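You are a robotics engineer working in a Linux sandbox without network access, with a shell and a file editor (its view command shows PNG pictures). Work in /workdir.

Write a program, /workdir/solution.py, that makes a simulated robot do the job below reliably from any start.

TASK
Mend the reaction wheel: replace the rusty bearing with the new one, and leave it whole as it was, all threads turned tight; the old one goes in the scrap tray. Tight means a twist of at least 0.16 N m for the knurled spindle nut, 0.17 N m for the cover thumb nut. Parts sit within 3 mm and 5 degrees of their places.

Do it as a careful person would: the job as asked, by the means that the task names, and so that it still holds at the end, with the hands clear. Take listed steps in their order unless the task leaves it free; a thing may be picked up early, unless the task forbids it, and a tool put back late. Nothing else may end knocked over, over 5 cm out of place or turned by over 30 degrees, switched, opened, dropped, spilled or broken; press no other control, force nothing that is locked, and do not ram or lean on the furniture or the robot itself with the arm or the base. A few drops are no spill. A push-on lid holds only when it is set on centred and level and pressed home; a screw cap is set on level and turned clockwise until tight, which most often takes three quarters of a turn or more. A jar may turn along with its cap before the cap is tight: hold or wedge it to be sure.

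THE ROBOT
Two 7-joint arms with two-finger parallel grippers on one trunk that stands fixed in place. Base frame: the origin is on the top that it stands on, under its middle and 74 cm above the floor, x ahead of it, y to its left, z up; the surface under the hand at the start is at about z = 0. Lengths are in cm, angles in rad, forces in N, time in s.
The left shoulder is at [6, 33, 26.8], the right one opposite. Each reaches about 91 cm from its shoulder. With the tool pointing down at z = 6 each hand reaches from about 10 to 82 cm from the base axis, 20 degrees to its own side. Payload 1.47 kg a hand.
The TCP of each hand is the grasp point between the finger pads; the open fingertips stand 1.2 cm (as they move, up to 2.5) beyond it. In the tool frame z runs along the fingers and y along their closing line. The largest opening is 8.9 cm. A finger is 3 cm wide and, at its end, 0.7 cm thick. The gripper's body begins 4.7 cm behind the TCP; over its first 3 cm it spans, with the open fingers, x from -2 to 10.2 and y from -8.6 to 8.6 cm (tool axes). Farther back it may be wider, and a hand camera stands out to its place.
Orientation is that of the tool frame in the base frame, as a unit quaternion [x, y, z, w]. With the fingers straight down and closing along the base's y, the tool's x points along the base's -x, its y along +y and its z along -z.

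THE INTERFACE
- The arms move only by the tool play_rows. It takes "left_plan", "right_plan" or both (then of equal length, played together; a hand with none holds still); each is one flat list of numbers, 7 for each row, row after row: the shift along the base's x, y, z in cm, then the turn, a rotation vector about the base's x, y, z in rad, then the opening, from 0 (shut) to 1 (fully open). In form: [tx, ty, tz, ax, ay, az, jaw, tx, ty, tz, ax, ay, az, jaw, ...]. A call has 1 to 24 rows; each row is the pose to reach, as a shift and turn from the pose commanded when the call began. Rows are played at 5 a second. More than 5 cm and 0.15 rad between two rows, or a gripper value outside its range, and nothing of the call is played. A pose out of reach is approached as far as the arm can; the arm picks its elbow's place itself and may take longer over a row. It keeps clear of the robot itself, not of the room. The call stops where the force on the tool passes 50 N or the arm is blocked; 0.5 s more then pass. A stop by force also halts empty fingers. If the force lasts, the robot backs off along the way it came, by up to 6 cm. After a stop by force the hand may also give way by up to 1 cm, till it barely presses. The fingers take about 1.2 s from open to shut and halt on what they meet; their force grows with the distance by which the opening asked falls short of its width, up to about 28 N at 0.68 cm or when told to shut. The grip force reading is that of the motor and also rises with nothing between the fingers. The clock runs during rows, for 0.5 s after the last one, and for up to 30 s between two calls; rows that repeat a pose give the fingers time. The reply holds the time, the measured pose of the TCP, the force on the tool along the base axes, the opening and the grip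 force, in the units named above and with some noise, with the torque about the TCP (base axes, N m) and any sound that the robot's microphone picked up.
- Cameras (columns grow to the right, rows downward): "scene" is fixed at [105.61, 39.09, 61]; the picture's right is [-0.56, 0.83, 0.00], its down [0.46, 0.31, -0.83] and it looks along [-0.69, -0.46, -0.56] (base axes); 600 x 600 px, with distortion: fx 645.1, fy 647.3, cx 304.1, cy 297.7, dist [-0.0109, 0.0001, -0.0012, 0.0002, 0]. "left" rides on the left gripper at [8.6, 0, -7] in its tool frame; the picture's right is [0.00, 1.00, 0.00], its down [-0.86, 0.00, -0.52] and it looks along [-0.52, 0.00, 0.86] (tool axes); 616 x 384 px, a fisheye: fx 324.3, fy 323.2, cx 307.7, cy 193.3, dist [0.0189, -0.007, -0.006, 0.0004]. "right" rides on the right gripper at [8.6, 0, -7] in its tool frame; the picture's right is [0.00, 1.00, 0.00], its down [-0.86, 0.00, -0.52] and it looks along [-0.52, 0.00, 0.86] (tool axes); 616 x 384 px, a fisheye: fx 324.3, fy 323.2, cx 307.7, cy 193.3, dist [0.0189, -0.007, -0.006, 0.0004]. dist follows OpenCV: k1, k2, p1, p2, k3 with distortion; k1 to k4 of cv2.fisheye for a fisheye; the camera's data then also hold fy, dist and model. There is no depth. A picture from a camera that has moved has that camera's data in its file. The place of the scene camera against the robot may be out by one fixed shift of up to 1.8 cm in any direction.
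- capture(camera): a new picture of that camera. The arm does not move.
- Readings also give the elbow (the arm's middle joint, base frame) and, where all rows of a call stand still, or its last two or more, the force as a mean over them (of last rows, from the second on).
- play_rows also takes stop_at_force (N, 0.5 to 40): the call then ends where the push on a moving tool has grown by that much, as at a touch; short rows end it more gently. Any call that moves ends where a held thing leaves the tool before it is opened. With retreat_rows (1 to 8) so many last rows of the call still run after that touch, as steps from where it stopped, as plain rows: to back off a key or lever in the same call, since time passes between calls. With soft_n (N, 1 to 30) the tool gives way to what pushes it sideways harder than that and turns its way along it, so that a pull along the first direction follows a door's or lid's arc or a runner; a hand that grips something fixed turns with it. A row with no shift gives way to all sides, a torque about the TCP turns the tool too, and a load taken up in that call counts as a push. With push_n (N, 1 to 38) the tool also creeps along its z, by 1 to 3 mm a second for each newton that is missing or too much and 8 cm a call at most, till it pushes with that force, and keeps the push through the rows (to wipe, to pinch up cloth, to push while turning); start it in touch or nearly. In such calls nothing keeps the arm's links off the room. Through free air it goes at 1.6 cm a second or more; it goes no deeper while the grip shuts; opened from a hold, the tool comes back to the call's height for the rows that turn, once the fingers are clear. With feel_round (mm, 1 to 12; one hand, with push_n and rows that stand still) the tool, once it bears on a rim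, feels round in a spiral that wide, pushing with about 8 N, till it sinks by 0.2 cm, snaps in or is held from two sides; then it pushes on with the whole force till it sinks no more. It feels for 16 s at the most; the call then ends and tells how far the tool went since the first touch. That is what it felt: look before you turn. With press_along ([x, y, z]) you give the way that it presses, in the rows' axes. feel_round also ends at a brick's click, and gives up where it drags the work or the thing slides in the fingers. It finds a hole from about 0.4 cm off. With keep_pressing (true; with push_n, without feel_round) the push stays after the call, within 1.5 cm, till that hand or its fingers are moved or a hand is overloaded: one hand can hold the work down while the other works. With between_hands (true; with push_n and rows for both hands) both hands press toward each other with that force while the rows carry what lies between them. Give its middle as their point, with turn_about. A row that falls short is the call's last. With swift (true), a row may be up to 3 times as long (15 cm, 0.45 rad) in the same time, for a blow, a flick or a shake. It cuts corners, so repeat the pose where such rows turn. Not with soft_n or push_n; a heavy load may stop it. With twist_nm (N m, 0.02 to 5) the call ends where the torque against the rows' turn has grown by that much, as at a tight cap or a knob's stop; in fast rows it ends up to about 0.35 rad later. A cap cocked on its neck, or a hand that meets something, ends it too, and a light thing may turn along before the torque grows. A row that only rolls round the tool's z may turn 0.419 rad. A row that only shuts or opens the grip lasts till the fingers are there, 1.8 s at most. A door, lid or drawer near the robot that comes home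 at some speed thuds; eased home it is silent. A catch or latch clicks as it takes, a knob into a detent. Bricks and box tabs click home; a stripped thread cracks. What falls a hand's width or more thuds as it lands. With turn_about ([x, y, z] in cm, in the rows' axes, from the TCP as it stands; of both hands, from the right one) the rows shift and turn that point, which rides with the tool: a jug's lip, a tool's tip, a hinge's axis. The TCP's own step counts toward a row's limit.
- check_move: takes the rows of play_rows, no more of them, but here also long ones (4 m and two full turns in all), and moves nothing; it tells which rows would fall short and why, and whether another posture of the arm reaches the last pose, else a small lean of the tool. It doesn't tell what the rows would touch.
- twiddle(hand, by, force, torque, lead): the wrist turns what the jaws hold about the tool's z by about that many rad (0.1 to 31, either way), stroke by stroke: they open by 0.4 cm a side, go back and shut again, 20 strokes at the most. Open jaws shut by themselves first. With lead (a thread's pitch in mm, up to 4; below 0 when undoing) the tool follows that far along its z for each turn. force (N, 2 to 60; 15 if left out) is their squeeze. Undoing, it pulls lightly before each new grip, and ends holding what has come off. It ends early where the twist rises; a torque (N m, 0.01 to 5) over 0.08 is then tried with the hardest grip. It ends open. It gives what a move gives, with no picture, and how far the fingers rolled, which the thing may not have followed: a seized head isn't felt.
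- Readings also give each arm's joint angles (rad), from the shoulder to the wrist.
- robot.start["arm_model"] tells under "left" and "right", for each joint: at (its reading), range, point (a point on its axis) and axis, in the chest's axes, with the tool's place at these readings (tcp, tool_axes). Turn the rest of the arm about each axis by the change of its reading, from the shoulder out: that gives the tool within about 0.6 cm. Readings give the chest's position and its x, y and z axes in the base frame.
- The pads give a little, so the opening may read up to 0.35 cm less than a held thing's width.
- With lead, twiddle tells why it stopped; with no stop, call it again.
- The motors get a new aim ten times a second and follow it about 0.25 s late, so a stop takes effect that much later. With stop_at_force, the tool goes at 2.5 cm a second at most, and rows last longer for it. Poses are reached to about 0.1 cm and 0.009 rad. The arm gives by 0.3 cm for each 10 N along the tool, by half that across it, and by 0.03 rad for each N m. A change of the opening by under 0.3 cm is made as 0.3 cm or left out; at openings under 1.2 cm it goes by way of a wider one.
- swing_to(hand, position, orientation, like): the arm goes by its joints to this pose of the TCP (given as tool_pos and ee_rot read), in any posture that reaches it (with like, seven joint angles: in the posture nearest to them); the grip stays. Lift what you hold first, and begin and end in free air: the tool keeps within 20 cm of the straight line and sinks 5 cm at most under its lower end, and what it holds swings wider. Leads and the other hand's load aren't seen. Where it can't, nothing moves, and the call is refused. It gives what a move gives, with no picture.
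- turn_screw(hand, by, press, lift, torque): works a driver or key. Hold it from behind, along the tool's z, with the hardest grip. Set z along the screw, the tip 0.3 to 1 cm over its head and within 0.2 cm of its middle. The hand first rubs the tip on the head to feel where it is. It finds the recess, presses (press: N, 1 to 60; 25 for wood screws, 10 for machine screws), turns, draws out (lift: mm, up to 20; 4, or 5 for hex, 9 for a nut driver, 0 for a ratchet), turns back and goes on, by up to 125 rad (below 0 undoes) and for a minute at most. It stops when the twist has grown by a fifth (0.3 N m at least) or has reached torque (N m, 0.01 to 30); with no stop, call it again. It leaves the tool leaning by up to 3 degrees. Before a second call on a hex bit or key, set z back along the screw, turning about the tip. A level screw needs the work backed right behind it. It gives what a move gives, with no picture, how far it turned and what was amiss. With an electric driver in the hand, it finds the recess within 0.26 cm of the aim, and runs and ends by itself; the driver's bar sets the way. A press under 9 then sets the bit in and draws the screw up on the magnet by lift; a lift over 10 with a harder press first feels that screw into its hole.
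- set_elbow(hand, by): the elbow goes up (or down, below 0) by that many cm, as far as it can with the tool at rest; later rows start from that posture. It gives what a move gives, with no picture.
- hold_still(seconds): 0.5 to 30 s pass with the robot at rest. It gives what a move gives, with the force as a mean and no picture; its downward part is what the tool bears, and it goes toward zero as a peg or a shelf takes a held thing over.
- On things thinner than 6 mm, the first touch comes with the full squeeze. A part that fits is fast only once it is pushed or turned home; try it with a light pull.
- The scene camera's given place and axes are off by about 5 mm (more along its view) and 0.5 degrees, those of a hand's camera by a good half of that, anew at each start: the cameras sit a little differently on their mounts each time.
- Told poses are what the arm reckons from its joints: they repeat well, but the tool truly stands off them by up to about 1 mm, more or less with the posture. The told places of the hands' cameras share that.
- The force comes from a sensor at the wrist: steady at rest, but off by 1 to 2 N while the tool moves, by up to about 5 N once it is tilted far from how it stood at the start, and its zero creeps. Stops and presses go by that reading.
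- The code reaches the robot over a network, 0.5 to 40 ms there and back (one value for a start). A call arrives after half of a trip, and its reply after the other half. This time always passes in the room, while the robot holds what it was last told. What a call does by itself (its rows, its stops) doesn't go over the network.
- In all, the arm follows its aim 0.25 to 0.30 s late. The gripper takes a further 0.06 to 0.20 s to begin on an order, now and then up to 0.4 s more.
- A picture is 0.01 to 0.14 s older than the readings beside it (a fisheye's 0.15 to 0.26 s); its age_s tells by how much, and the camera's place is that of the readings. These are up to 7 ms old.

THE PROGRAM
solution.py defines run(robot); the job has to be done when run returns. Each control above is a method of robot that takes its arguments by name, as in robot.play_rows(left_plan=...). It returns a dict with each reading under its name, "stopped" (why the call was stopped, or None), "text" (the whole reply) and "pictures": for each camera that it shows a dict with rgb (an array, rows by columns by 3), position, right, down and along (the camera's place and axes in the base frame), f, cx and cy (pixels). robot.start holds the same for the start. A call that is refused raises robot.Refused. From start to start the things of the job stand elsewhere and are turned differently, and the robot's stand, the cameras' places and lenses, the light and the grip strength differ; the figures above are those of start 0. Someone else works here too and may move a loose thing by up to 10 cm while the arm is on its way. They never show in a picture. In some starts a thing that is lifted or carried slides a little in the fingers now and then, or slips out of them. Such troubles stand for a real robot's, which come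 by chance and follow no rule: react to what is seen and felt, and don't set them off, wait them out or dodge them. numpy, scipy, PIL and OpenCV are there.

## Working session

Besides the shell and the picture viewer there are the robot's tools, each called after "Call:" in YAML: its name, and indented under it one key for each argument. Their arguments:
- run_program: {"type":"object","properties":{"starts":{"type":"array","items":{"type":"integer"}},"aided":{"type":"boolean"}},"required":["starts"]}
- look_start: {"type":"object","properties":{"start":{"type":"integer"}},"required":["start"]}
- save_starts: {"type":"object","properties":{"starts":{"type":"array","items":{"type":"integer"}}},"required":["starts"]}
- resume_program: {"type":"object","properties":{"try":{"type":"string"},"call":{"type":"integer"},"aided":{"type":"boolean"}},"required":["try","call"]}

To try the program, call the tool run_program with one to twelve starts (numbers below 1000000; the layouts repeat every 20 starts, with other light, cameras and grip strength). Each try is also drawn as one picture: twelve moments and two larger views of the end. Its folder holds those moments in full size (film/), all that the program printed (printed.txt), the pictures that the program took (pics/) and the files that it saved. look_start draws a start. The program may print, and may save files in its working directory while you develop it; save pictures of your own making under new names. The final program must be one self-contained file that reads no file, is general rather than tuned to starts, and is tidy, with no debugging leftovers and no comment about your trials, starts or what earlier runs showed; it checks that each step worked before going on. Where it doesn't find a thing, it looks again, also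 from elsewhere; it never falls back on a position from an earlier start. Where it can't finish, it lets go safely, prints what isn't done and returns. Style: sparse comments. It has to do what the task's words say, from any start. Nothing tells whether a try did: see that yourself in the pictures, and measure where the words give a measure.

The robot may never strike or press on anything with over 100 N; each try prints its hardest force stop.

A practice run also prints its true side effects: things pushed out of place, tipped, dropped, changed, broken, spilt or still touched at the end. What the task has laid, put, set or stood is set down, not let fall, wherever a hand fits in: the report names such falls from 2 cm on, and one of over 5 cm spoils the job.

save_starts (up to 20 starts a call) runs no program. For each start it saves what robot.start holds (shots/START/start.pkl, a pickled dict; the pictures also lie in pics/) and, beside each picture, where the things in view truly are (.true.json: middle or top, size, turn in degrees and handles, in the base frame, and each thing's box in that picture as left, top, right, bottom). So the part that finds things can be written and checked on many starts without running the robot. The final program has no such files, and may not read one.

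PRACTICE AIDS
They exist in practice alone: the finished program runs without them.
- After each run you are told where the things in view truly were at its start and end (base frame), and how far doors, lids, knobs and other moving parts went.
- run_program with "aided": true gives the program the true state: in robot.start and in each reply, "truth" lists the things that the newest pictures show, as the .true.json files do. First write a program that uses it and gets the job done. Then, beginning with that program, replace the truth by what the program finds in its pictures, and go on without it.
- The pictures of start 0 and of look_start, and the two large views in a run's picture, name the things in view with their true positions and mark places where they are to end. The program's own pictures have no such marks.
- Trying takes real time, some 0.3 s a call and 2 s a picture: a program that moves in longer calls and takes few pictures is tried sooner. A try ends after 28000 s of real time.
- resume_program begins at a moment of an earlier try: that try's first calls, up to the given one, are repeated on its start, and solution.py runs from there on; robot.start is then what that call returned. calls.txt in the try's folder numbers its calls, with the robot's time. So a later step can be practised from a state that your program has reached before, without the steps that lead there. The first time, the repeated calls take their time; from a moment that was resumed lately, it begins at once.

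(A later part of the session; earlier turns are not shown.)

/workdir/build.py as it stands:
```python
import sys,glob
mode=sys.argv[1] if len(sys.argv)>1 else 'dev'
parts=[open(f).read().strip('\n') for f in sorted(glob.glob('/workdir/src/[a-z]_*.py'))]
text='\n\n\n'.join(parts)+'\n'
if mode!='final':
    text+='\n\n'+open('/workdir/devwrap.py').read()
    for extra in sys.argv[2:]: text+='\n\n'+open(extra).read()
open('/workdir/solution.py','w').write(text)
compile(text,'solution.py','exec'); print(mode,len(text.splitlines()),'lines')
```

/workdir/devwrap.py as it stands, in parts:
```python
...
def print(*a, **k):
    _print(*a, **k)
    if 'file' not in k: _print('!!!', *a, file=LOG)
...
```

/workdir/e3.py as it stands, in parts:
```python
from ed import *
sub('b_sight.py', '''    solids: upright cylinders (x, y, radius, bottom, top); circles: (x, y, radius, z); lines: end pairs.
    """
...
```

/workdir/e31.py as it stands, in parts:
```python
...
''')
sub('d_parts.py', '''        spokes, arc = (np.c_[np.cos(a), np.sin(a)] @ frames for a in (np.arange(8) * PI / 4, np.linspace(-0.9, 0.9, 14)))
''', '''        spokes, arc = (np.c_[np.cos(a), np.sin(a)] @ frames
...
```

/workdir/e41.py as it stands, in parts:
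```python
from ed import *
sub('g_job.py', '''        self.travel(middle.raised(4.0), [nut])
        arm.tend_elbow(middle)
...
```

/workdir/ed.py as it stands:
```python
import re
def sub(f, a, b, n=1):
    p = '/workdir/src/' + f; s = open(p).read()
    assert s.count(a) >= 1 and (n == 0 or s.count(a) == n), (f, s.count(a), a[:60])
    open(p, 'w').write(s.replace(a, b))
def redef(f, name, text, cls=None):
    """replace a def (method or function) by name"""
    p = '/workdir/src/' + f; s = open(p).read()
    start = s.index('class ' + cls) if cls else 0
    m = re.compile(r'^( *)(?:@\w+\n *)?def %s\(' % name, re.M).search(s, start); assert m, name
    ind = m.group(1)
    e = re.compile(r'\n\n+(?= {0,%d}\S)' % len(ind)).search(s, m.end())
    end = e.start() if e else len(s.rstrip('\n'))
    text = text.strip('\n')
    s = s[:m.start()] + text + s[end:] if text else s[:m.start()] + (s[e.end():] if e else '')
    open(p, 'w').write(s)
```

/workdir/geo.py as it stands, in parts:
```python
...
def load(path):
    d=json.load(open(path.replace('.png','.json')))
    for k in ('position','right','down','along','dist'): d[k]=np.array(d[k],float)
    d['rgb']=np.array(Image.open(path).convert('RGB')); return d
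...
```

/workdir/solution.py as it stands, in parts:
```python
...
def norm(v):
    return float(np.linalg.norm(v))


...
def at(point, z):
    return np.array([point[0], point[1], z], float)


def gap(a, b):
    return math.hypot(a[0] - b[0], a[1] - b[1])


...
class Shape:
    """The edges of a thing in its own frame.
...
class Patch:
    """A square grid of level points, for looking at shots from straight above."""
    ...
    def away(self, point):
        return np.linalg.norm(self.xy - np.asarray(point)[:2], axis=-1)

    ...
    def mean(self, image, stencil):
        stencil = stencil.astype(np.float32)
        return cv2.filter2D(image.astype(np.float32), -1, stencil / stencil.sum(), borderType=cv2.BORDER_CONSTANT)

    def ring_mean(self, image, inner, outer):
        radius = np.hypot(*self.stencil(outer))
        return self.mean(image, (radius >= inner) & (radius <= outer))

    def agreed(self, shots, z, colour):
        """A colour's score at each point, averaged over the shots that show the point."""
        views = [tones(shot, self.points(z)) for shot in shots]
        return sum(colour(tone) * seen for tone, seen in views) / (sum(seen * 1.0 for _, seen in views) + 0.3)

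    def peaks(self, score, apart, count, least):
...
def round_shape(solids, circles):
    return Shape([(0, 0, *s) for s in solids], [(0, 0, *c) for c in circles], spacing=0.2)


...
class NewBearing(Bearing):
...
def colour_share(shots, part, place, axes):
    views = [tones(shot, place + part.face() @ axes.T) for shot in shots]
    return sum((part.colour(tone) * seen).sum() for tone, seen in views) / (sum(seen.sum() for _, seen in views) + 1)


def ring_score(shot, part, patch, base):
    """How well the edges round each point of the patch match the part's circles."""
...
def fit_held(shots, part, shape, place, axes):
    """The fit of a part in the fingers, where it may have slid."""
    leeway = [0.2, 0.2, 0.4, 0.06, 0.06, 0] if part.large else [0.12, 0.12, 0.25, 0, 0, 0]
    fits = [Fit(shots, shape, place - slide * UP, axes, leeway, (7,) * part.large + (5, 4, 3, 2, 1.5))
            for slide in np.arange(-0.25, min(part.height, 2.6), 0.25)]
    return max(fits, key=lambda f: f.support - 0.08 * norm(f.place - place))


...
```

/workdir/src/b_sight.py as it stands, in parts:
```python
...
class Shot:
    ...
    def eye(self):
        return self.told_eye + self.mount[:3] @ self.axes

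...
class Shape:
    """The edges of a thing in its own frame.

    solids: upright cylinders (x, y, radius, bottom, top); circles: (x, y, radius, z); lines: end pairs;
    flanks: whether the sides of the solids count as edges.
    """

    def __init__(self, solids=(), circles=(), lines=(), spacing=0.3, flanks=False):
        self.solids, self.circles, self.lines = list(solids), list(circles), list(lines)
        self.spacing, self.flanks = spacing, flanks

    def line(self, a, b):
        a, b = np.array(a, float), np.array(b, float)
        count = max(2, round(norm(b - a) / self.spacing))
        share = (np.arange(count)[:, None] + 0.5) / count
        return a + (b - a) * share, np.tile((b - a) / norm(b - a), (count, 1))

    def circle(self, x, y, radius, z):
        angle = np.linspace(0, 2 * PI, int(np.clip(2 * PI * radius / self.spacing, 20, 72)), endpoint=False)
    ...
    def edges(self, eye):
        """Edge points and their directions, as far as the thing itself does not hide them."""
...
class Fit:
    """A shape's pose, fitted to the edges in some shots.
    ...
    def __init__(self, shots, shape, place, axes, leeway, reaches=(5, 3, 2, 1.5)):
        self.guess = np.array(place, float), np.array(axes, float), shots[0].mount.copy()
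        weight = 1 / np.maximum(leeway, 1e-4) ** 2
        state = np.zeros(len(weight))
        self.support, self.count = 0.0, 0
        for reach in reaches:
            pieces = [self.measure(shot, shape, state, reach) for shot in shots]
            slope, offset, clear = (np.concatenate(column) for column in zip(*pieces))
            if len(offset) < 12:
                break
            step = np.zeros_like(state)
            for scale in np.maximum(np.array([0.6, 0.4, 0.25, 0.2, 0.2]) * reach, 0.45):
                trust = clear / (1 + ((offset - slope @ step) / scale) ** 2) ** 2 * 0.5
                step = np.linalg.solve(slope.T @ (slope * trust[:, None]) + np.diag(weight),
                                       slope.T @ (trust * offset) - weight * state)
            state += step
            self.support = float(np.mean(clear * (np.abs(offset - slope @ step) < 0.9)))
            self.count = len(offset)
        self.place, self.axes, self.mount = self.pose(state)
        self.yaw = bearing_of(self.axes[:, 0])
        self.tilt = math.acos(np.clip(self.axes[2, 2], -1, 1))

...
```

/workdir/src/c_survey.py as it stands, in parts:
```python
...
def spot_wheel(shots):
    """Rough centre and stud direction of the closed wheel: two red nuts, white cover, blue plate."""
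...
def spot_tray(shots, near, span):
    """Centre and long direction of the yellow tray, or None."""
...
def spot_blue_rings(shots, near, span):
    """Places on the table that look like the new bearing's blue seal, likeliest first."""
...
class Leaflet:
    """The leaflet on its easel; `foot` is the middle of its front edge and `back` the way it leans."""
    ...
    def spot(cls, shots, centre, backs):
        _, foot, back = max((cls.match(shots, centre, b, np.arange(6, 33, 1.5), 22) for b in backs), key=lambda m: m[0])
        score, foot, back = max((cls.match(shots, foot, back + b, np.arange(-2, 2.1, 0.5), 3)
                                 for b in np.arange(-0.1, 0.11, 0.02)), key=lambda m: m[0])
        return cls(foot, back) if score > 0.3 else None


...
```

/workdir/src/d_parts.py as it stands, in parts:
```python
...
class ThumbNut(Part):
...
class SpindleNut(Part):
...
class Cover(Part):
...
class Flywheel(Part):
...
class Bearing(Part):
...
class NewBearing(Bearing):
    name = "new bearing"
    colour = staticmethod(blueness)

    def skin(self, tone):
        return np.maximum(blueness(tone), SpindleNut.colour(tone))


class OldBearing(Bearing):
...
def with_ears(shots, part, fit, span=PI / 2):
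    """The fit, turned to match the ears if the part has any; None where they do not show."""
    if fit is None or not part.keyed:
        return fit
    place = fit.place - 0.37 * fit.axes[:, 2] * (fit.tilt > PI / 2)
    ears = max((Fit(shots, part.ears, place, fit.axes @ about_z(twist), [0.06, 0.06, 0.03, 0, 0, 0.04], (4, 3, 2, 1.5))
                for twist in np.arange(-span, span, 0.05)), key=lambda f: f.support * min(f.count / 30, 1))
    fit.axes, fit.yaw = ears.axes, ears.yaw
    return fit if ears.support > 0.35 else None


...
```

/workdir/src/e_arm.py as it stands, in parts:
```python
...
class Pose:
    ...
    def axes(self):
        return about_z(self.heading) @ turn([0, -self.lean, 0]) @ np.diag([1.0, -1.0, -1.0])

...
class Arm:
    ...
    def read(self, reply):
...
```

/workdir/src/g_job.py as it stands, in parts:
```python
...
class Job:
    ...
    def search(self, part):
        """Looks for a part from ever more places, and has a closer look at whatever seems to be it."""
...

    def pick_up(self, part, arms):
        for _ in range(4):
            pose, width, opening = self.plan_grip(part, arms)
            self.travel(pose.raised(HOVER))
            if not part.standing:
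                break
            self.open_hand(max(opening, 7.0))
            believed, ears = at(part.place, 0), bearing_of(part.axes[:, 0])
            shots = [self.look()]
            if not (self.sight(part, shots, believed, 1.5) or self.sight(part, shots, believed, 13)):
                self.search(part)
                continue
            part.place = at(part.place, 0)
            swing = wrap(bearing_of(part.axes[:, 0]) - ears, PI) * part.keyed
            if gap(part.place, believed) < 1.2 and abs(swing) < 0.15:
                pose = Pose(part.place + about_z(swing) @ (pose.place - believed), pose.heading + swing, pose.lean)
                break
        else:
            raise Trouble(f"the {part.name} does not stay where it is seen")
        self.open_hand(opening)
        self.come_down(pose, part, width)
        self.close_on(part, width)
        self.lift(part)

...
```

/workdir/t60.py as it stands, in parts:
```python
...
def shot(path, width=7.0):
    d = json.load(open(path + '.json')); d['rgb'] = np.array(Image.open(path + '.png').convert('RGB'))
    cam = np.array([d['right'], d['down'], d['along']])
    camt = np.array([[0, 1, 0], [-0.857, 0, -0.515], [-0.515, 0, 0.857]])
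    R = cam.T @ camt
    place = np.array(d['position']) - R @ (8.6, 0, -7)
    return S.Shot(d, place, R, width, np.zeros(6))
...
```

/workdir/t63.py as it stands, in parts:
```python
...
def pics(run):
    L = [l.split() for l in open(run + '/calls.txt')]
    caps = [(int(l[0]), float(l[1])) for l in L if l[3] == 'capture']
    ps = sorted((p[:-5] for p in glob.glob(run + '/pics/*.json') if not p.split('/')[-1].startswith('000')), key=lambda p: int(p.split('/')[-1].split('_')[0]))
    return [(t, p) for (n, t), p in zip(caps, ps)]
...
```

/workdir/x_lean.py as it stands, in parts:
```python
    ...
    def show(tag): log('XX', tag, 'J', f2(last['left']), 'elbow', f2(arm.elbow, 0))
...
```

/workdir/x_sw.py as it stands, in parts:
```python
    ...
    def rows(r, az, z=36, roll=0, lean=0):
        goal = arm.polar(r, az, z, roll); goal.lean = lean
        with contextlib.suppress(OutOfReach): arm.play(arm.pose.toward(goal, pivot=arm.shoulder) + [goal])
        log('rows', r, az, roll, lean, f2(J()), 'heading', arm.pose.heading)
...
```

```bash
cd /workdir && cp -r src src_bak9 && cat > e42.py <<'E'
from ed import *
sub('b_sight.py', '''    flanks: whether the sides of the solids count as edges.
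    """

    def __init__(self, solids=(), circles=(), lines=(), spacing=0.3, flanks=False):
        self.solids, self.circles, self.lines = list(solids), list(circles), list(lines)
        self.spacing, self.flanks = spacing, flanks
''', '''    flanks: whether the sides of the solids count as edges; slack: how many pixels off its place an edge may show.
    """

    def __init__(self, solids=(), circles=(), lines=(), spacing=0.3, flanks=False, slack=0.9):
        self.solids, self.circles, self.lines = list(solids), list(circles), list(lines)
        self.spacing, self.flanks, self.slack = spacing, flanks, slack
''')
sub('b_sight.py', '''        for reach in reaches:
''', '''        for reach in np.maximum(reaches, shape.slack):
''')
sub('b_sight.py', '''* reach, 0.45):''', '''* reach, shape.slack / 2):''')
sub('b_sight.py', '''< 0.9)))''', '''< shape.slack)))''')
E
python3 e42.py && python3 build.py final && cp solution.py new42.py && cp cand_073.py solution.py && cat > t64.py <<'E'
import sys; sys.argv = ['x', 'new42.py']
import pickle, os, copy
from t63 import *
res = pickle.load(open('stat63.pkl', 'rb'))
def variants():
    for slack, radii in ((0.9, (1.6, 1.37, .84, .57)), (1.5, (1.6, 1.37, .84, .57)), (2.0, (1.6, 1.37, .84, .57)), (1.5, (1.6, 1.34, .86, .57)), (2.0, (1.6, 1.34, .86, .57)), (1.5, (1.34, .86)), (2.0, (1.35, .85))):
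        sh = S.round_shape([(1.55, 0, 1.4)], [(r, 1.4) for r in radii]); sh.slack = slack
        yield sh
def job(item):
    run, cal, out = item
    if not out: return []
    wheel, yaw, mount, hand = cal; part = S.NewBearing(); rows = []
    seat = S.at(wheel, 3.0)
    def get(p, w):
        s = shot(p, w); s.mount = mount; return s
    for o in out:
        if o[0] != 'new bearing': continue
        if o[1] == 'table' and o[3] > .7:
            s = get(o[2], 7.0); near = S.at(s.tool_place, 0)
            patch = S.Patch(near, 3.1, 0.1)
            xy, v = patch.peaks(S.ring_score(s, part, patch, 0.0) * (patch.away(near) <= 1.5), 1.0, 4, 0.08)[0]
            fs = [S.Fit([s], sh, S.at(xy, 0), np.eye(3), [.3, .3, .05, 0, 0, 0], (2.5, 2, 1.5)) for sh in variants()]
            rows.append(('table', run, o[2], [f.support for f in fs], [f.place for f in fs]))
        if o[1] == 'seat':
            s = get(o[2], 4.4)
            held = S.colour_share([s], part, s.tool_place - 2.6 * S.UP, np.eye(3)) > 0.5 and o[3] < 12.3
            if held:
                s.width = 3.19
                fs = [S.fit_held([s], part, sh, s.tool_place - 2.6 * S.UP, np.eye(3)) for sh in variants()]
                rows.append(('held', run, o[2], [f.support for f in fs], [f.place - s.tool_place + 2.6 * S.UP for f in fs]))
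                continue
            best = []
            for sh in variants():
                fits = [S.Fit([s], sh, seat + z * S.UP, np.eye(3), [.06, .06, .2, 0, 0, 0], (3, 2, 1.5)) for z in np.arange(0, 4.6, .3)]
                best.append(max(fits, key=lambda f: f.support - .03 * f.place[2]) if o[5] > .5 else fits[0])
            rows.append(('seat' if o[5] > .5 else 'other', run, o[2], [f.support for f in best], [f.place - seat for f in best]))
    return rows
if __name__ == '__main__':
    with Pool(2) as p: rows = sum(p.map(job, res, 2), [])
    pickle.dump(rows, open('stat64.pkl', 'wb'))
    for kind in ('table', 'held', 'seat', 'other'):
        sup = np.array([r[3] for r in rows if r[0] == kind]); pl = np.array([r[4] for r in rows if r[0] == kind])
        print(kind, len(sup))
        for q in (0, 5, 50, 95, 100): print('  sup q%3d' % q, np.percentile(sup, q, axis=0))
        if kind in ('held', 'seat'):
            for ax in (2,): print('  dz mean', pl[..., ax].mean(0), 'sd', pl[..., ax].std(0), 'max', np.abs(pl[..., ax]).max(0))
            print('  xy max', np.linalg.norm(pl[..., :2], axis=-1).max(0))
        if kind == 'table':
            print('  xy vs last: median', np.median(np.linalg.norm((pl - pl[:, -1:])[..., :2], axis=-1), 0), 'max', np.linalg.norm((pl - pl[:, -1:])[..., :2], axis=-1).max(0))
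E
time OMP_NUM_THREADS=1 OPENBLAS_NUM_THREADS=1 python3 t64.py
```

```text
final 2261 lines
table 151
  sup q  0 [0.25 0.4  0.54 0.37 0.48 0.39 0.48]
  sup q  5 [0.31 0.49 0.58 0.4  0.54 0.43 0.55]
  sup q 50 [0.43 0.62 0.72 0.58 0.68 0.56 0.76]
  sup q 95 [0.84 0.93 0.94 0.93 0.94 0.98 0.98]
  sup q100 [0.93 0.95 0.95 0.94 0.95 0.99 0.99]
  xy vs last: median [0.03 0.03 0.03 0.05 0.04 0.02 0.  ] max [0.15 0.16 0.16 0.18 0.19 0.18 0.  ]
held 51
  sup q  0 [0.44 0.58 0.68 0.54 0.63 0.6  0.77]
  sup q  5 [0.45 0.6  0.71 0.61 0.71 0.77 0.78]
  sup q 50 [0.58 0.7  0.79 0.73 0.77 0.92 0.92]
  sup q 95 [0.76 0.9  0.92 0.92 0.92 0.96 0.96]
  sup q100 [0.81 0.92 0.95 0.93 0.95 0.97 0.97]
  dz mean [-0.01 -0.   -0.01  0.05  0.07  0.06  0.06] sd [0.05 0.05 0.05 0.06 0.05 0.05 0.04] max [0.17 0.15 0.15 0.17 0.18 0.2  0.23]
  xy max [0.12 0.16 0.14 0.17 0.19 0.16 0.18]
seat 55
  sup q  0 [0.2  0.32 0.42 0.32 0.42 0.27 0.35]
  sup q  5 [0.36 0.53 0.61 0.47 0.56 0.38 0.5 ]
  sup q 50 [0.55 0.66 0.71 0.65 0.68 0.65 0.69]
  sup q 95 [0.8  0.82 0.83 0.82 0.83 0.82 0.83]
  sup q100 [0.81 0.83 0.84 0.83 0.85 0.86 0.87]
  dz mean [-0.02 -0.01 -0.02 -0.01 -0.01  0.05  0.07] sd [0.05 0.06 0.05 0.05 0.05 0.09 0.09] max [0.21 0.2  0.19 0.17 0.15 0.28 0.26]
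  xy max [0.06 0.11 0.14 0.11 0.13 0.07 0.09]
other 316
  sup q  0 [0.   0.   0.   0.   0.   0.   0.01]
  sup q  5 [0.03 0.05 0.06 0.05 0.06 0.03 0.05]
  sup q 50 [0.13 0.21 0.25 0.21 0.25 0.16 0.2 ]
  sup q 95 [0.2  0.28 0.34 0.28 0.34 0.26 0.32]
  sup q100 [0.22 0.32 0.39 0.32 0.37 0.33 0.37]
real	1m27.768s
user	2m50.185s
sys	0m0.423s
```

```bash
cd /workdir && cat > e43.py <<'E'
from ed import *
sub('d_parts.py', '''    name = "new bearing"
    colour = staticmethod(blueness)
''', '''    name = "new bearing"
    colour = staticmethod(blueness)
    # Blur shifts the edges of the dark blue seal further than others.
    shape = Shape(Bearing.shape.solids, Bearing.shape.circles, spacing=0.2, slack=1.8)
''')
sub('g_job.py', '''    def pick_up(self, part, arms):
        for _ in range(4):
''', '''    def pick_up(self, part, arms):
        found_in_place = False
        for _ in range(4):
''')
sub('g_job.py', '''                self.search(part)
                continue
            part.place = at(part.place, 0)
''', '''                if found_in_place:
                    break
                self.search(part)
                found_in_place = gap(part.place, believed) < 1.2
                continue
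            part.place = at(part.place, 0)
''')
E
python3 e43.py && python3 build.py final && cp solution.py cand_075.py && diff cand_073.py cand_075.py; awk 'length>120' solution.py | wc -l
cat > t65.py <<'E'
import sys; sys.argv = ['x', 'cand_075.py']
from t63 import *
res = pickle.load(open('stat63.pkl', 'rb'))
def job(item):
    run, cal, out = item
    wheel, yaw, mount, hand = cal; rows = []
    for t, p in pics(run)[16:]:
        d = json.load(open(p + '.json'))
        if not 14 < d['position'][2] < 26: continue
        s = shot(p, 5.0)
        if p.endswith(hand): s.mount = mount
        near = S.at(s.tool_place, 0)
        if S.gap(near, wheel) < 9: continue
        for part, base in ((S.NewBearing(), 0.0), (S.OldBearing(), S.TRAY_FLOOR)):
            patch = S.Patch(near, 2.5 + part.radius, 0.1)
            r, zz = part.colour_ring
            tint = patch.ring_mean(patch.agreed([s], base + zz, part.colour), r - .15, r + .15)
            sc = S.ring_score(s, part, patch, base) * np.minimum(tint / .5, 1) * (patch.away(near) <= 2.5)
            for xy, v in patch.peaks(sc, 1.0, 4, 0.08)[:1]:
                g = S.Fit([s], part.shape, S.at(xy, base), np.eye(3), [0.3, 0.3, 0.05, 0, 0, 0], (2.5, 2, 1.5))
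                rows.append((p, part.name, float(v), g.support, g.count, float(S.colour_share([s], part, g.place, g.axes))))
    return rows
if __name__ == '__main__':
    with Pool(2) as p: res = sum(p.map(job, res, 2), [])
    pickle.dump(res, open('stat65.pkl', 'wb'))
    for name in sorted({r[1] for r in res}):
        a = np.array([r[2:] for r in res if r[1]==name and r[5]>0.35 and r[4]>25])
        print(name, len(a))
        H,_,_ = np.histogram2d(a[:,0], a[:,1], [[0,.15,.25,.35,.45,.55,.65,.75,2],[0,.2,.25,.3,.35,.4,.45,.5,.6,.7,1]])
        print('score\\sup  0  .2  .25  .3  .35  .4  .45  .5  .6  .7')
        for lo,row in zip([0,.15,.25,.35,.45,.55,.65,.75],H): print('%.2f    '%lo, ' '.join('%4d'%v for v in row))
E
time OMP_NUM_THREADS=1 OPENBLAS_NUM_THREADS=1 python3 t65.py; sed -n '/def scrap/,/def tray_pose/p' src/g_job.py
```

```text
final 2267 lines
164c164
<     flanks: whether the sides of the solids count as edges.
---
>     flanks: whether the sides of the solids count as edges; slack: how many pixels off its place an edge may show.
167c167
<     def __init__(self, solids=(), circles=(), lines=(), spacing=0.3, flanks=False):
---
>     def __init__(self, solids=(), circles=(), lines=(), spacing=0.3, flanks=False, slack=0.9):
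169c169
<         self.spacing, self.flanks = spacing, flanks
---
>         self.spacing, self.flanks, self.slack = spacing, flanks, slack
215c215
<         for reach in reaches:
---
>         for reach in np.maximum(reaches, shape.slack):
221c221
<             for scale in np.maximum(np.array([0.6, 0.4, 0.25, 0.2, 0.2]) * reach, 0.45):
---
>             for scale in np.maximum(np.array([0.6, 0.4, 0.25, 0.2, 0.2]) * reach, shape.slack / 2):
226c226
<             self.support = float(np.mean(clear * (np.abs(offset - slope @ step) < 0.9)))
---
>             self.support = float(np.mean(clear * (np.abs(offset - slope @ step) < shape.slack)))
618a619,620
>     # Blur shifts the edges of the dark blue seal further than others.
>     shape = Shape(Bearing.shape.solids, Bearing.shape.circles, spacing=0.2, slack=1.8)
1706a1709
>         found_in_place = False
1715a1719,1720
>                 if found_in_place:
>                     break
1716a1722
>                 found_in_place = gap(part.place, believed) < 1.2
0
new bearing 247
score\sup  0  .2  .25  .3  .35  .4  .45  .5  .6  .7
0.00        0    0    0    1    0    0    0    0    0    0
0.15        1    0    0    0    0    0    0    0    0    0
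0.25        0    1    1    0    0    0    0    0    0    0
0.35        0    0    0    0    0    0    0    0    0    0
0.45        0    0    0    0    1    4    1    0    0    0
0.55        0    0    0    0    0    0    0    0    0    0
0.65        0    0    0    0    0    0    0    0    0    0
0.75        0    0    0    0    0    0    3   62   81   91
rusty bearing 547
score\sup  0  .2  .25  .3  .35  .4  .45  .5  .6  .7
0.00       28    0    0    0    0    0    0    0    0    0
0.15       35    2    1    0    0    0    0    0    0    0
0.25       33   10    2    6    0    0    0    0    0    0
0.35      129   82   13   10    2    1    0    0    0    0
0.45       84   31    5    6    2    1    0    0    0    0
0.55        2    0    2    0    0    1    2    1    1    0
0.65        0    0    0    0    0    0    0    1    0    0
0.75        0    0    0    1    0    0    1   17   22   13
    def scrap(self, part):
        """Lays the part in the tray, with whichever hand reaches that."""
        room = self.room
        if not self.arm.load:
            self.tray_pose(self.arms, Load(part))
        try:
            self.hold_well(part, self.arm)
        except OutOfReach:
            if self.arm.load or part in self.lost or not room.in_tray(part.centre):
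                raise
            return
        arm, load = self.arm, self.arm.load
        for _ in range(4):
            try:
                pose = self.tray_pose([arm], load)
            except OutOfReach:
                self.put_aside(part, self.arms)
                raise
            self.travel(pose.raised(HOVER + 3 * arm.in_range(pose.raised(HOVER + 3))))
            believed, believed_yaw = room.tray, room.tray_yaw
            found = spot_tray([self.look()], believed, 14)
            if not found:
                self.find_tray()
                continue
            room.tray, room.tray_yaw = found
            if gap(room.tray, believed) < 1.5 and abs(wrap(room.tray_yaw - believed_yaw, PI)) < 0.2:
                break
        else:
            raise Trouble("the tray does not stay where it is seen")
        pose = self.tray_pose([arm], load)
        self.travel(pose.raised(4.0))
        self.lay_down(pose, at(pose.place + pose.axes @ load.offset, TRAY_FLOOR), 0.9)
        self.check_tray(part, [self.look()])

    def tray_pose(self, arms, load):
real	0m18.140s
user	0m34.291s
sys	0m0.708s
```

```bash
cd /workdir && python3 - <<'E'
import pickle
res = pickle.load(open('stat65.pkl','rb'))
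print([(r[0][5:], round(r[2],2), round(r[3],2)) for r in res if r[1]=='new bearing' and .4<r[2]<.6])
print([(r[0][5:], round(r[2],2), round(r[3],2)) for r in res if r[1]=='rusty bearing' and r[2]>.55 and r[3]<.5 and r[5]>.35])
E
sed -n 30,260p src/c_survey.py
```

```text
[('061_start508/pics/299_left', 0.49, 0.4), ('061_start509/pics/310_left', 0.49, 0.41), ('063_start514/pics/297_left', 0.5, 0.39), ('064_start529/pics/297_left', 0.49, 0.44), ('073_start534/pics/302_left', 0.48, 0.47), ('074_start549/pics/308_left', 0.48, 0.4)]
[('061_start508/pics/232_left', 0.6, 0.2), ('061_start508/pics/313_left', 0.65, 0.49), ('061_start508/pics/369_left', 0.58, 0.19), ('063_start511/pics/229_left', 0.58, 0.29), ('063_start511/pics/284_left', 0.82, 0.34), ('063_start511/pics/343_left', 0.6, 0.27), ('064_start523/pics/296_left', 0.61, 0.45), ('064_start526/pics/383_left', 0.62, 0.44), ('073_start533/pics/292_right', 0.85, 0.48)]
    def points(self, z):
        return np.dstack([self.xy, np.full(self.xy.shape[:2], z)])

    def away(self, point):
        return np.linalg.norm(self.xy - np.asarray(point)[:2], axis=-1)

    def stencil(self, radius):
        line = np.arange(-round(radius / self.step), round(radius / self.step) + 1) * self.step
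        return np.meshgrid(line, line)

    def mean(self, image, stencil):
        stencil = stencil.astype(np.float32)
        return cv2.filter2D(image.astype(np.float32), -1, stencil / stencil.sum(), borderType=cv2.BORDER_CONSTANT)

    def ring_mean(self, image, inner, outer):
        radius = np.hypot(*self.stencil(outer))
        return self.mean(image, (radius >= inner) & (radius <= outer))

    def agreed(self, shots, z, colour):
        """A colour's score at each point, averaged over the shots that show the point."""
        views = [tones(shot, self.points(z)) for shot in shots]
        return sum(colour(tone) * seen for tone, seen in views) / (sum(seen * 1.0 for _, seen in views) + 0.3)

    def peaks(self, score, apart, count, least):
        score, found = score.copy(), []
        while len(found) < count and score.max() > least:
            spot = np.unravel_index(score.argmax(), score.shape)
            found.append((self.xy[spot], float(score[spot])))
            score[self.away(self.xy[spot]) < apart] = least
        return found


def spot_wheel(shots):
    """Rough centre and stud direction of the closed wheel: two red nuts, white cover, blue plate."""
    patch = Patch((25, 0), 70, 0.5)
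    red = patch.peaks(patch.ring_mean(patch.agreed(shots, 7.0, redness), 0, 1.1), 3, 25, 0.08)
    plate = np.array([(x, y, 1.0) for x in (-7.8, -6.5, 6.5, 7.8) for y in (-5.6, -4.4, 4.4, 5.6)])
    lid = np.array([at(4 * ray(a), 5.6) for a in np.arange(12) * PI / 6])
    nuts = np.array([at(s * STUD_SPAN * ray(0) + 0.7 * ray(a), 7.2) for s in (1, -1) for a in range(6)])
    best, best_score = None, 0.2
    for (a, _), (b, _) in itertools.combinations(red, 2):
        if abs(gap(a, b) - 2 * STUD_SPAN) > 1.6:
            continue
        centre, yaw = at((a + b) / 2, 0), bearing_of(a - b)
        scores = []
        for shot in shots:
            score = 1.0
            for points, colour in ((plate, blueness), (lid, paleness), (nuts, redness)):
                tone, seen = tones(shot, centre + points @ about_z(yaw).T)
                score *= np.mean(colour(tone) * seen)
            scores.append(score)
        score = np.mean(sorted(scores)[-2:]) ** 0.5
        if score > best_score:
            best, best_score = (centre, yaw), score
    return best


def spot_tray(shots, near, span):
    """Centre and long direction of the yellow tray, or None."""
    patch = Patch(near, span + 9, 0.4 if span > 20 else 0.25)
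    yellow = patch.agreed(shots, TRAY[2] - 0.7, yellowness)
    x, y = patch.stencil(9.5)
    best, best_score = None, 0.35
    for yaw in np.arange(0, PI, PI / 36):
        out = np.maximum(np.abs(x * math.cos(yaw) + y * math.sin(yaw)) - TRAY[0] / 2,
                         np.abs(y * math.cos(yaw) - x * math.sin(yaw)) - TRAY[1] / 2)
        rim = np.minimum(patch.mean(yellow, out < 0), patch.mean(yellow, np.abs(out + 0.7) < 0.7))
        score = (rim - 0.6 * patch.mean(yellow, np.abs(out - 0.9) < 0.7)) * (patch.away(near) < span)
        for place, value in patch.peaks(score, 1, 1, best_score):
            best, best_score = (at(place, 0), yaw), value
    return best


def spot_blue_rings(shots, near, span):
    """Places on the table that look like the new bearing's blue seal, likeliest first."""
    patch = Patch(near, span, 0.3)
    total, views = 0.0, 0.5
    for shot in shots:
        tone, seen = tones(shot, patch.points(1.4))
        blue = blueness(tone)
        ring = patch.ring_mean(blue, 0.6, 1.35) - 1.5 * patch.ring_mean(blue, 2.0, 3.0)
        total = total + ndimage.maximum_filter(np.maximum(ring, 0) * seen, 3)
        views = views + seen
    return patch.peaks(ndimage.gaussian_filter(total / views, 1), 4, 4, 0.06)


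class Leaflet:
    """The leaflet on its easel; `foot` is the middle of its front edge and `back` the way it leans."""

    WIDTH, DEPTH, HEIGHT, LEAN = 42.0, 19.6, 26.5, PI / 6
    # Darkness of the print along some lines, by their distance up the sheet; one digit per cm.
    PRINT = {23.5: "00235541000000111100000000000000000000000",
             21.0: "14788888753444655544202455541000014442000",
             18.5: "00012456302333333333333444444223322332333",
             16.0: "00000000002444434444200000000012223333222",
             13.0: "24100011223510001267200000000011111111111",
             9.5: "00112221000032000000014432222116775446772",
             7.0: "01443334321132221232157887887426632222573",
             4.5: "12344444311234444441100011122126875456773",
             2.2: "11111111111111111111111111111111111111111"}

    def __init__(self, foot, back):
        self.foot, self.back = foot, back

    def distance(self, points):
        deep, side, z = np.moveaxis((points - self.foot) @ about_z(self.back), -1, 0)
        front = z * math.sin(self.LEAN) - deep * math.cos(self.LEAN)
        profile = np.maximum(np.maximum(front, z - self.HEIGHT), deep - self.DEPTH)
        return beyond(profile, np.abs(side) - self.WIDTH / 2)

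    def hides(self, eye, points):
        """Which points are seen only through the sheet or lie on the easel's foot."""
        frame = about_z(self.back)
        eye, points = (eye - self.foot) @ frame, (points - self.foot) @ frame
        facing = np.array([-math.cos(self.LEAN), 0, math.sin(self.LEAN)])
        share = (eye @ facing) / ((eye - points) @ facing + 1e-9)
        hit = eye + (points - eye) * share[..., None]
        through = (share > 0) & (share < 1) & (np.abs(hit[..., 1]) < self.WIDTH / 2) & (hit[..., 2] < self.HEIGHT)
        on_foot = (np.abs(points[..., 1]) < self.WIDTH / 2) & (0 < points[..., 0]) & (points[..., 0] < self.DEPTH)
        return through | on_foot

    @classmethod
    def match(cls, shots, centre, back, depths, span):
        """Best likeness to the print, and its foot, among sheets that lean one way."""
        ink = -np.array([[float(c) for c in line] for line in cls.PRINT.values()], np.float32)
        across = np.arange(-span - 20, span + 21)
        depth, up, side = np.meshgrid(depths, list(cls.PRINT), across, indexing="ij")
        sheets = np.stack([depth + up * math.sin(cls.LEAN), -side, up * math.cos(cls.LEAN)], -1)
        points = centre + sheets @ about_z(back).T
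        facing = about_z(back) @ (-math.cos(cls.LEAN), 0, math.sin(cls.LEAN))
        shift = np.arange(len(across))[:, None] - np.arange(2 * span + 1)
        inside = ((shift >= 0) & (shift < ink.shape[1])) * np.ones((len(ink), 1, 1), np.float32)
        slid = (ink[:, np.clip(shift, 0, ink.shape[1] - 1)] * inside).reshape(-1, 2 * span + 1)
        inside = inside.reshape(slid.shape)
        total, weight = 0.0, 0.6 * ink.size
        for shot in shots:
            tone, seen = tones(shot, points)
            sight = shot.eye - points
            seen = (seen & (sight @ facing > 0.25 * np.linalg.norm(sight, axis=-1))).reshape(len(depths), -1) * 1.0
            grey = tone.mean(-1).reshape(seen.shape) * seen
            count, greys, inks = seen @ inside + 1e-6, grey @ inside, seen @ slid
            spread = (grey * grey) @ inside - greys ** 2 / count + 0.01 * count
            spread = spread * (seen @ slid ** 2 - inks ** 2 / count + count)
            total = total + (grey @ slid - greys * inks / count) / np.sqrt(spread) * count
            weight = weight + count
        score = total / weight
        i, j = np.unravel_index(score.argmax(), score.shape)
        return float(score[i, j]), centre + about_z(back) @ (depths[i], span - j, 0), back

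    @classmethod
    def spot(cls, shots, centre, backs):
        _, foot, back = max((cls.match(shots, centre, b, np.arange(6, 33, 1.5), 22) for b in backs), key=lambda m: m[0])
        score, foot, back = max((cls.match(shots, foot, back + b, np.arange(-2, 2.1, 0.5), 3)
                                 for b in np.arange(-0.1, 0.11, 0.02)), key=lambda m: m[0])
        return cls(foot, back) if score > 0.3 else None


def bare_table(shots, patch, centre):
    """Which points of the patch are plain table top, as told by their colour and lack of edges."""
    for_bare = against = 0
    for shot in shots:
        tone, seen = tones(shot, patch.points(0.0))
        tint = tone[..., ::2] - tone[..., 1:2]
        smooth = cv2.GaussianBlur(tone, (0, 0), 0.25 / patch.step)
        edge = np.hypot(*np.gradient(smooth, patch.step, axis=(0, 1))).max(-1)
        sure = seen & (np.abs(patch.away(centre) - 18) < 7) & (edge < 0.05)
        if sure.sum() * patch.step ** 2 < 100:
            continue
        seen &= patch.away(shot.eye) < 1.3 * shot.eye[2]
        plain = (np.linalg.norm(tint - np.median(tint[sure], axis=0), axis=-1) < 0.2) & (edge < 0.16)
        for_bare = for_bare + (seen & plain)
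        against = against + (seen & ~plain)
    return np.broadcast_to(for_bare > 0.7 * against, patch.xy.shape[:2])
```

```bash
cd /workdir && python3 - <<'E'
s = open('cand_075.py').read()
s = s.replace("            best, best_score = (centre, yaw), score\n    return best", "            best, best_score = (centre, yaw), score\n    LAST['wheel'] = best_score\n    return best")
s = s.replace("            best, best_score = (at(place, 0), yaw), value\n    return best", "            best, best_score = (at(place, 0), yaw), value\n    LAST['tray'] = best_score\n    return best")
s = s.replace("        return cls(foot, back) if score > 0.3", "        LAST['leaf'] = score\n        return cls(foot, back) if score > 0.3")
s = s.replace("    fit.axes, fit.yaw = ears.axes, ears.yaw\n", "    fit.axes, fit.yaw = ears.axes, ears.yaw\n    LAST['ears'] = ears.support\n")
open('spy75.py','w').write(s + "\nLAST = {}\n")
E
cat > t66.py <<'E'
import sys; sys.argv = ['x', 'spy75.py']
from t63 import *
res = pickle.load(open('stat63.pkl', 'rb'))
def job(item):
    run, cal, out = item
    wheel, yaw, mount, hand = cal; R = {}
    def add(k, v): R.setdefault(k, []).append(v)
    def get(p, w):
        s = shot(p, w)
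        if p.endswith(hand): s.mount = mount
        return s
    P = pics(run)
    first = [shot(p, 8.88) for t, p in P[:8]]
    S.spot_wheel(first); add('wheel', S.LAST['wheel'])
    twelve = [get(p, 8.88) for t, p in P[:12]]
    backs = [yaw + s * S.PI / 2 + d for s in S.EITHER for d in np.arange(-0.56, 0.57, 0.08)]
    leaf = S.Leaflet.spot(twelve, wheel, backs); add('leaf', S.LAST['leaf'])
    for s in twelve: s.screen = leaf
    tray = S.spot_tray(twelve, wheel, 55); add('tray12', S.LAST['tray'])
    rings = [v for xy, v in S.spot_blue_rings(twelve, wheel, 55) if S.gap(xy, wheel) > 8]
    add('ring', rings[0] if rings else 0); add('-ring2', -rings[1] if len(rings) > 1 else 0)
    for t, p in P[16:]:
        s = get(p, 3.2)
        if tray and S.gap(s.tool_place, tray[0]) < 3.5 and s.tool_place[2] > 8:
            S.spot_tray([s], tray[0], 14); add('tray1', S.LAST['tray'])
        if abs(s.axes[2, 2] + .857) > .02: continue
        z = s.tool_place[2]
        for part in [S.ThumbNut(), S.SpindleNut(), S.Flywheel(), S.Cover()]:
            if 5 < z < 8 and S.gap(s.tool_place, wheel) > 9 or z > 10 and S.gap(s.tool_place, wheel) < 7.5 and t > 450:
                s.width = part.width; place = s.tool_place - part.grip * S.UP
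                if S.colour_share([s], part, place, np.eye(3)) > .35:
                    f = S.Fit([s], part.shape, place, np.eye(3), [.12, .12, .15, 0, 0, 0], (3, 2, 1.5))
                    if f.support > .3:
                        add('held ' + part.name, (f.support, float(S.colour_share([s], part, f.place, f.axes))))
                        if part.keyed: S.with_ears([s], part, f); add('held ears', S.LAST['ears'])
    for o in out:
        if o[0] == 'cover' and o[4] > .45:
            s = get(o[2], 6.0); part = S.Cover()
            base = S.at(wheel, part.seat_z) if o[1] == 'seat' else S.at(s.tool_place, 0)
            f = S.Fit([s], part.shape, base, np.eye(3), [.3, .3, .05, 0, 0, 0], (6, 4, 3, 2, 1.5))
            if f.support > .45: S.with_ears([s], part, f); add('ears ' + o[1], S.LAST['ears'])
        if o[1] == 'table' and o[4] > .5 and o[3] > (.38 if o[0] == 'cover' else .64) and o[0] != 'rusty bearing': add('col ' + o[0], o[5])
    return run, R
if __name__ == '__main__':
    with Pool(2) as p: res = p.map(job, res, 2)
    pickle.dump(res, open('stat66.pkl', 'wb'))
    for k in sorted({k for _, R in res for k in R}):
        f = max if k.startswith('held') and k != 'held ears' else min
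        v = sorted((np.ravel(f(R[k]))[0], run[-3:]) for run, R in res if k in R)
        print('%-18s n=%d' % (k, len(v)), ' '.join('%.2f(%s)' % x for x in v[:6]), 'median %.2f' % v[len(v) // 2][0])
E
time OMP_NUM_THREADS=1 OPENBLAS_NUM_THREADS=1 python3 t66.py
```

```text
-ring2             n=51 -0.42(530) -0.40(543) -0.40(526) -0.39(510) -0.39(525) -0.39(539) median -0.33
col cover          n=51 0.94(500) 0.94(501) 0.94(502) 0.94(503) 0.94(504) 0.94(505) median 0.94
col flywheel       n=51 0.94(500) 0.94(501) 0.94(502) 0.94(503) 0.94(504) 0.94(505) median 0.94
col new bearing    n=42 0.94(500) 0.94(502) 0.94(503) 0.94(504) 0.94(506) 0.94(507) median 0.94
col spindle nut    n=51 0.73(508) 0.75(511) 0.92(534) 0.93(549) 0.93(526) 0.93(504) median 0.94
col thumb nut      n=51 0.94(500) 0.94(501) 0.94(502) 0.94(503) 0.94(504) 0.94(505) median 0.94
ears seat          n=49 0.65(531) 0.66(534) 0.70(543) 0.70(540) 0.71(528) 0.71(514) median 0.75
ears table         n=51 0.77(535) 0.81(528) 0.81(527) 0.81(501) 0.81(522) 0.82(512) median 0.89
held cover         n=50 0.64(535) 0.68(567) 0.68(534) 0.68(539) 0.69(541) 0.69(531) median 0.74
held ears          n=50 0.44(542) 0.48(526) 0.50(531) 0.53(532) 0.54(503) 0.55(540) median 0.67
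held flywheel      n=50 0.45(508) 0.45(523) 0.47(517) 0.47(507) 0.48(526) 0.49(535) median 0.55
held spindle nut   n=51 0.38(511) 0.42(546) 0.44(513) 0.47(503) 0.49(501) 0.50(529) median 0.56
held thumb nut     n=51 0.65(526) 0.65(546) 0.66(542) 0.66(525) 0.66(539) 0.67(510) median 0.75
leaf               n=51 0.42(507) 0.43(567) 0.43(587) 0.44(527) 0.44(547) 0.66(520) median 0.70
ring               n=51 0.38(549) 0.39(534) 0.44(509) 0.44(500) 0.44(533) 0.47(540) median 0.70
tray1              n=51 0.47(567) 0.48(522) 0.48(516) 0.49(502) 0.50(542) 0.51(527) median 0.59
tray12             n=51 0.68(567) 0.68(587) 0.71(507) 0.71(527) 0.72(547) 0.76(502) median 0.82
wheel              n=51 0.63(535) 0.63(523) 0.64(527) 0.65(507) 0.65(567) 0.66(587) median 0.77
real	2m37.490s
user	5m2.033s
sys	0m6.534s
```

```bash
cd /workdir && cp cand_075.py solution.py && cmp solution.py cand_075.py
```

```text
(no output)
```

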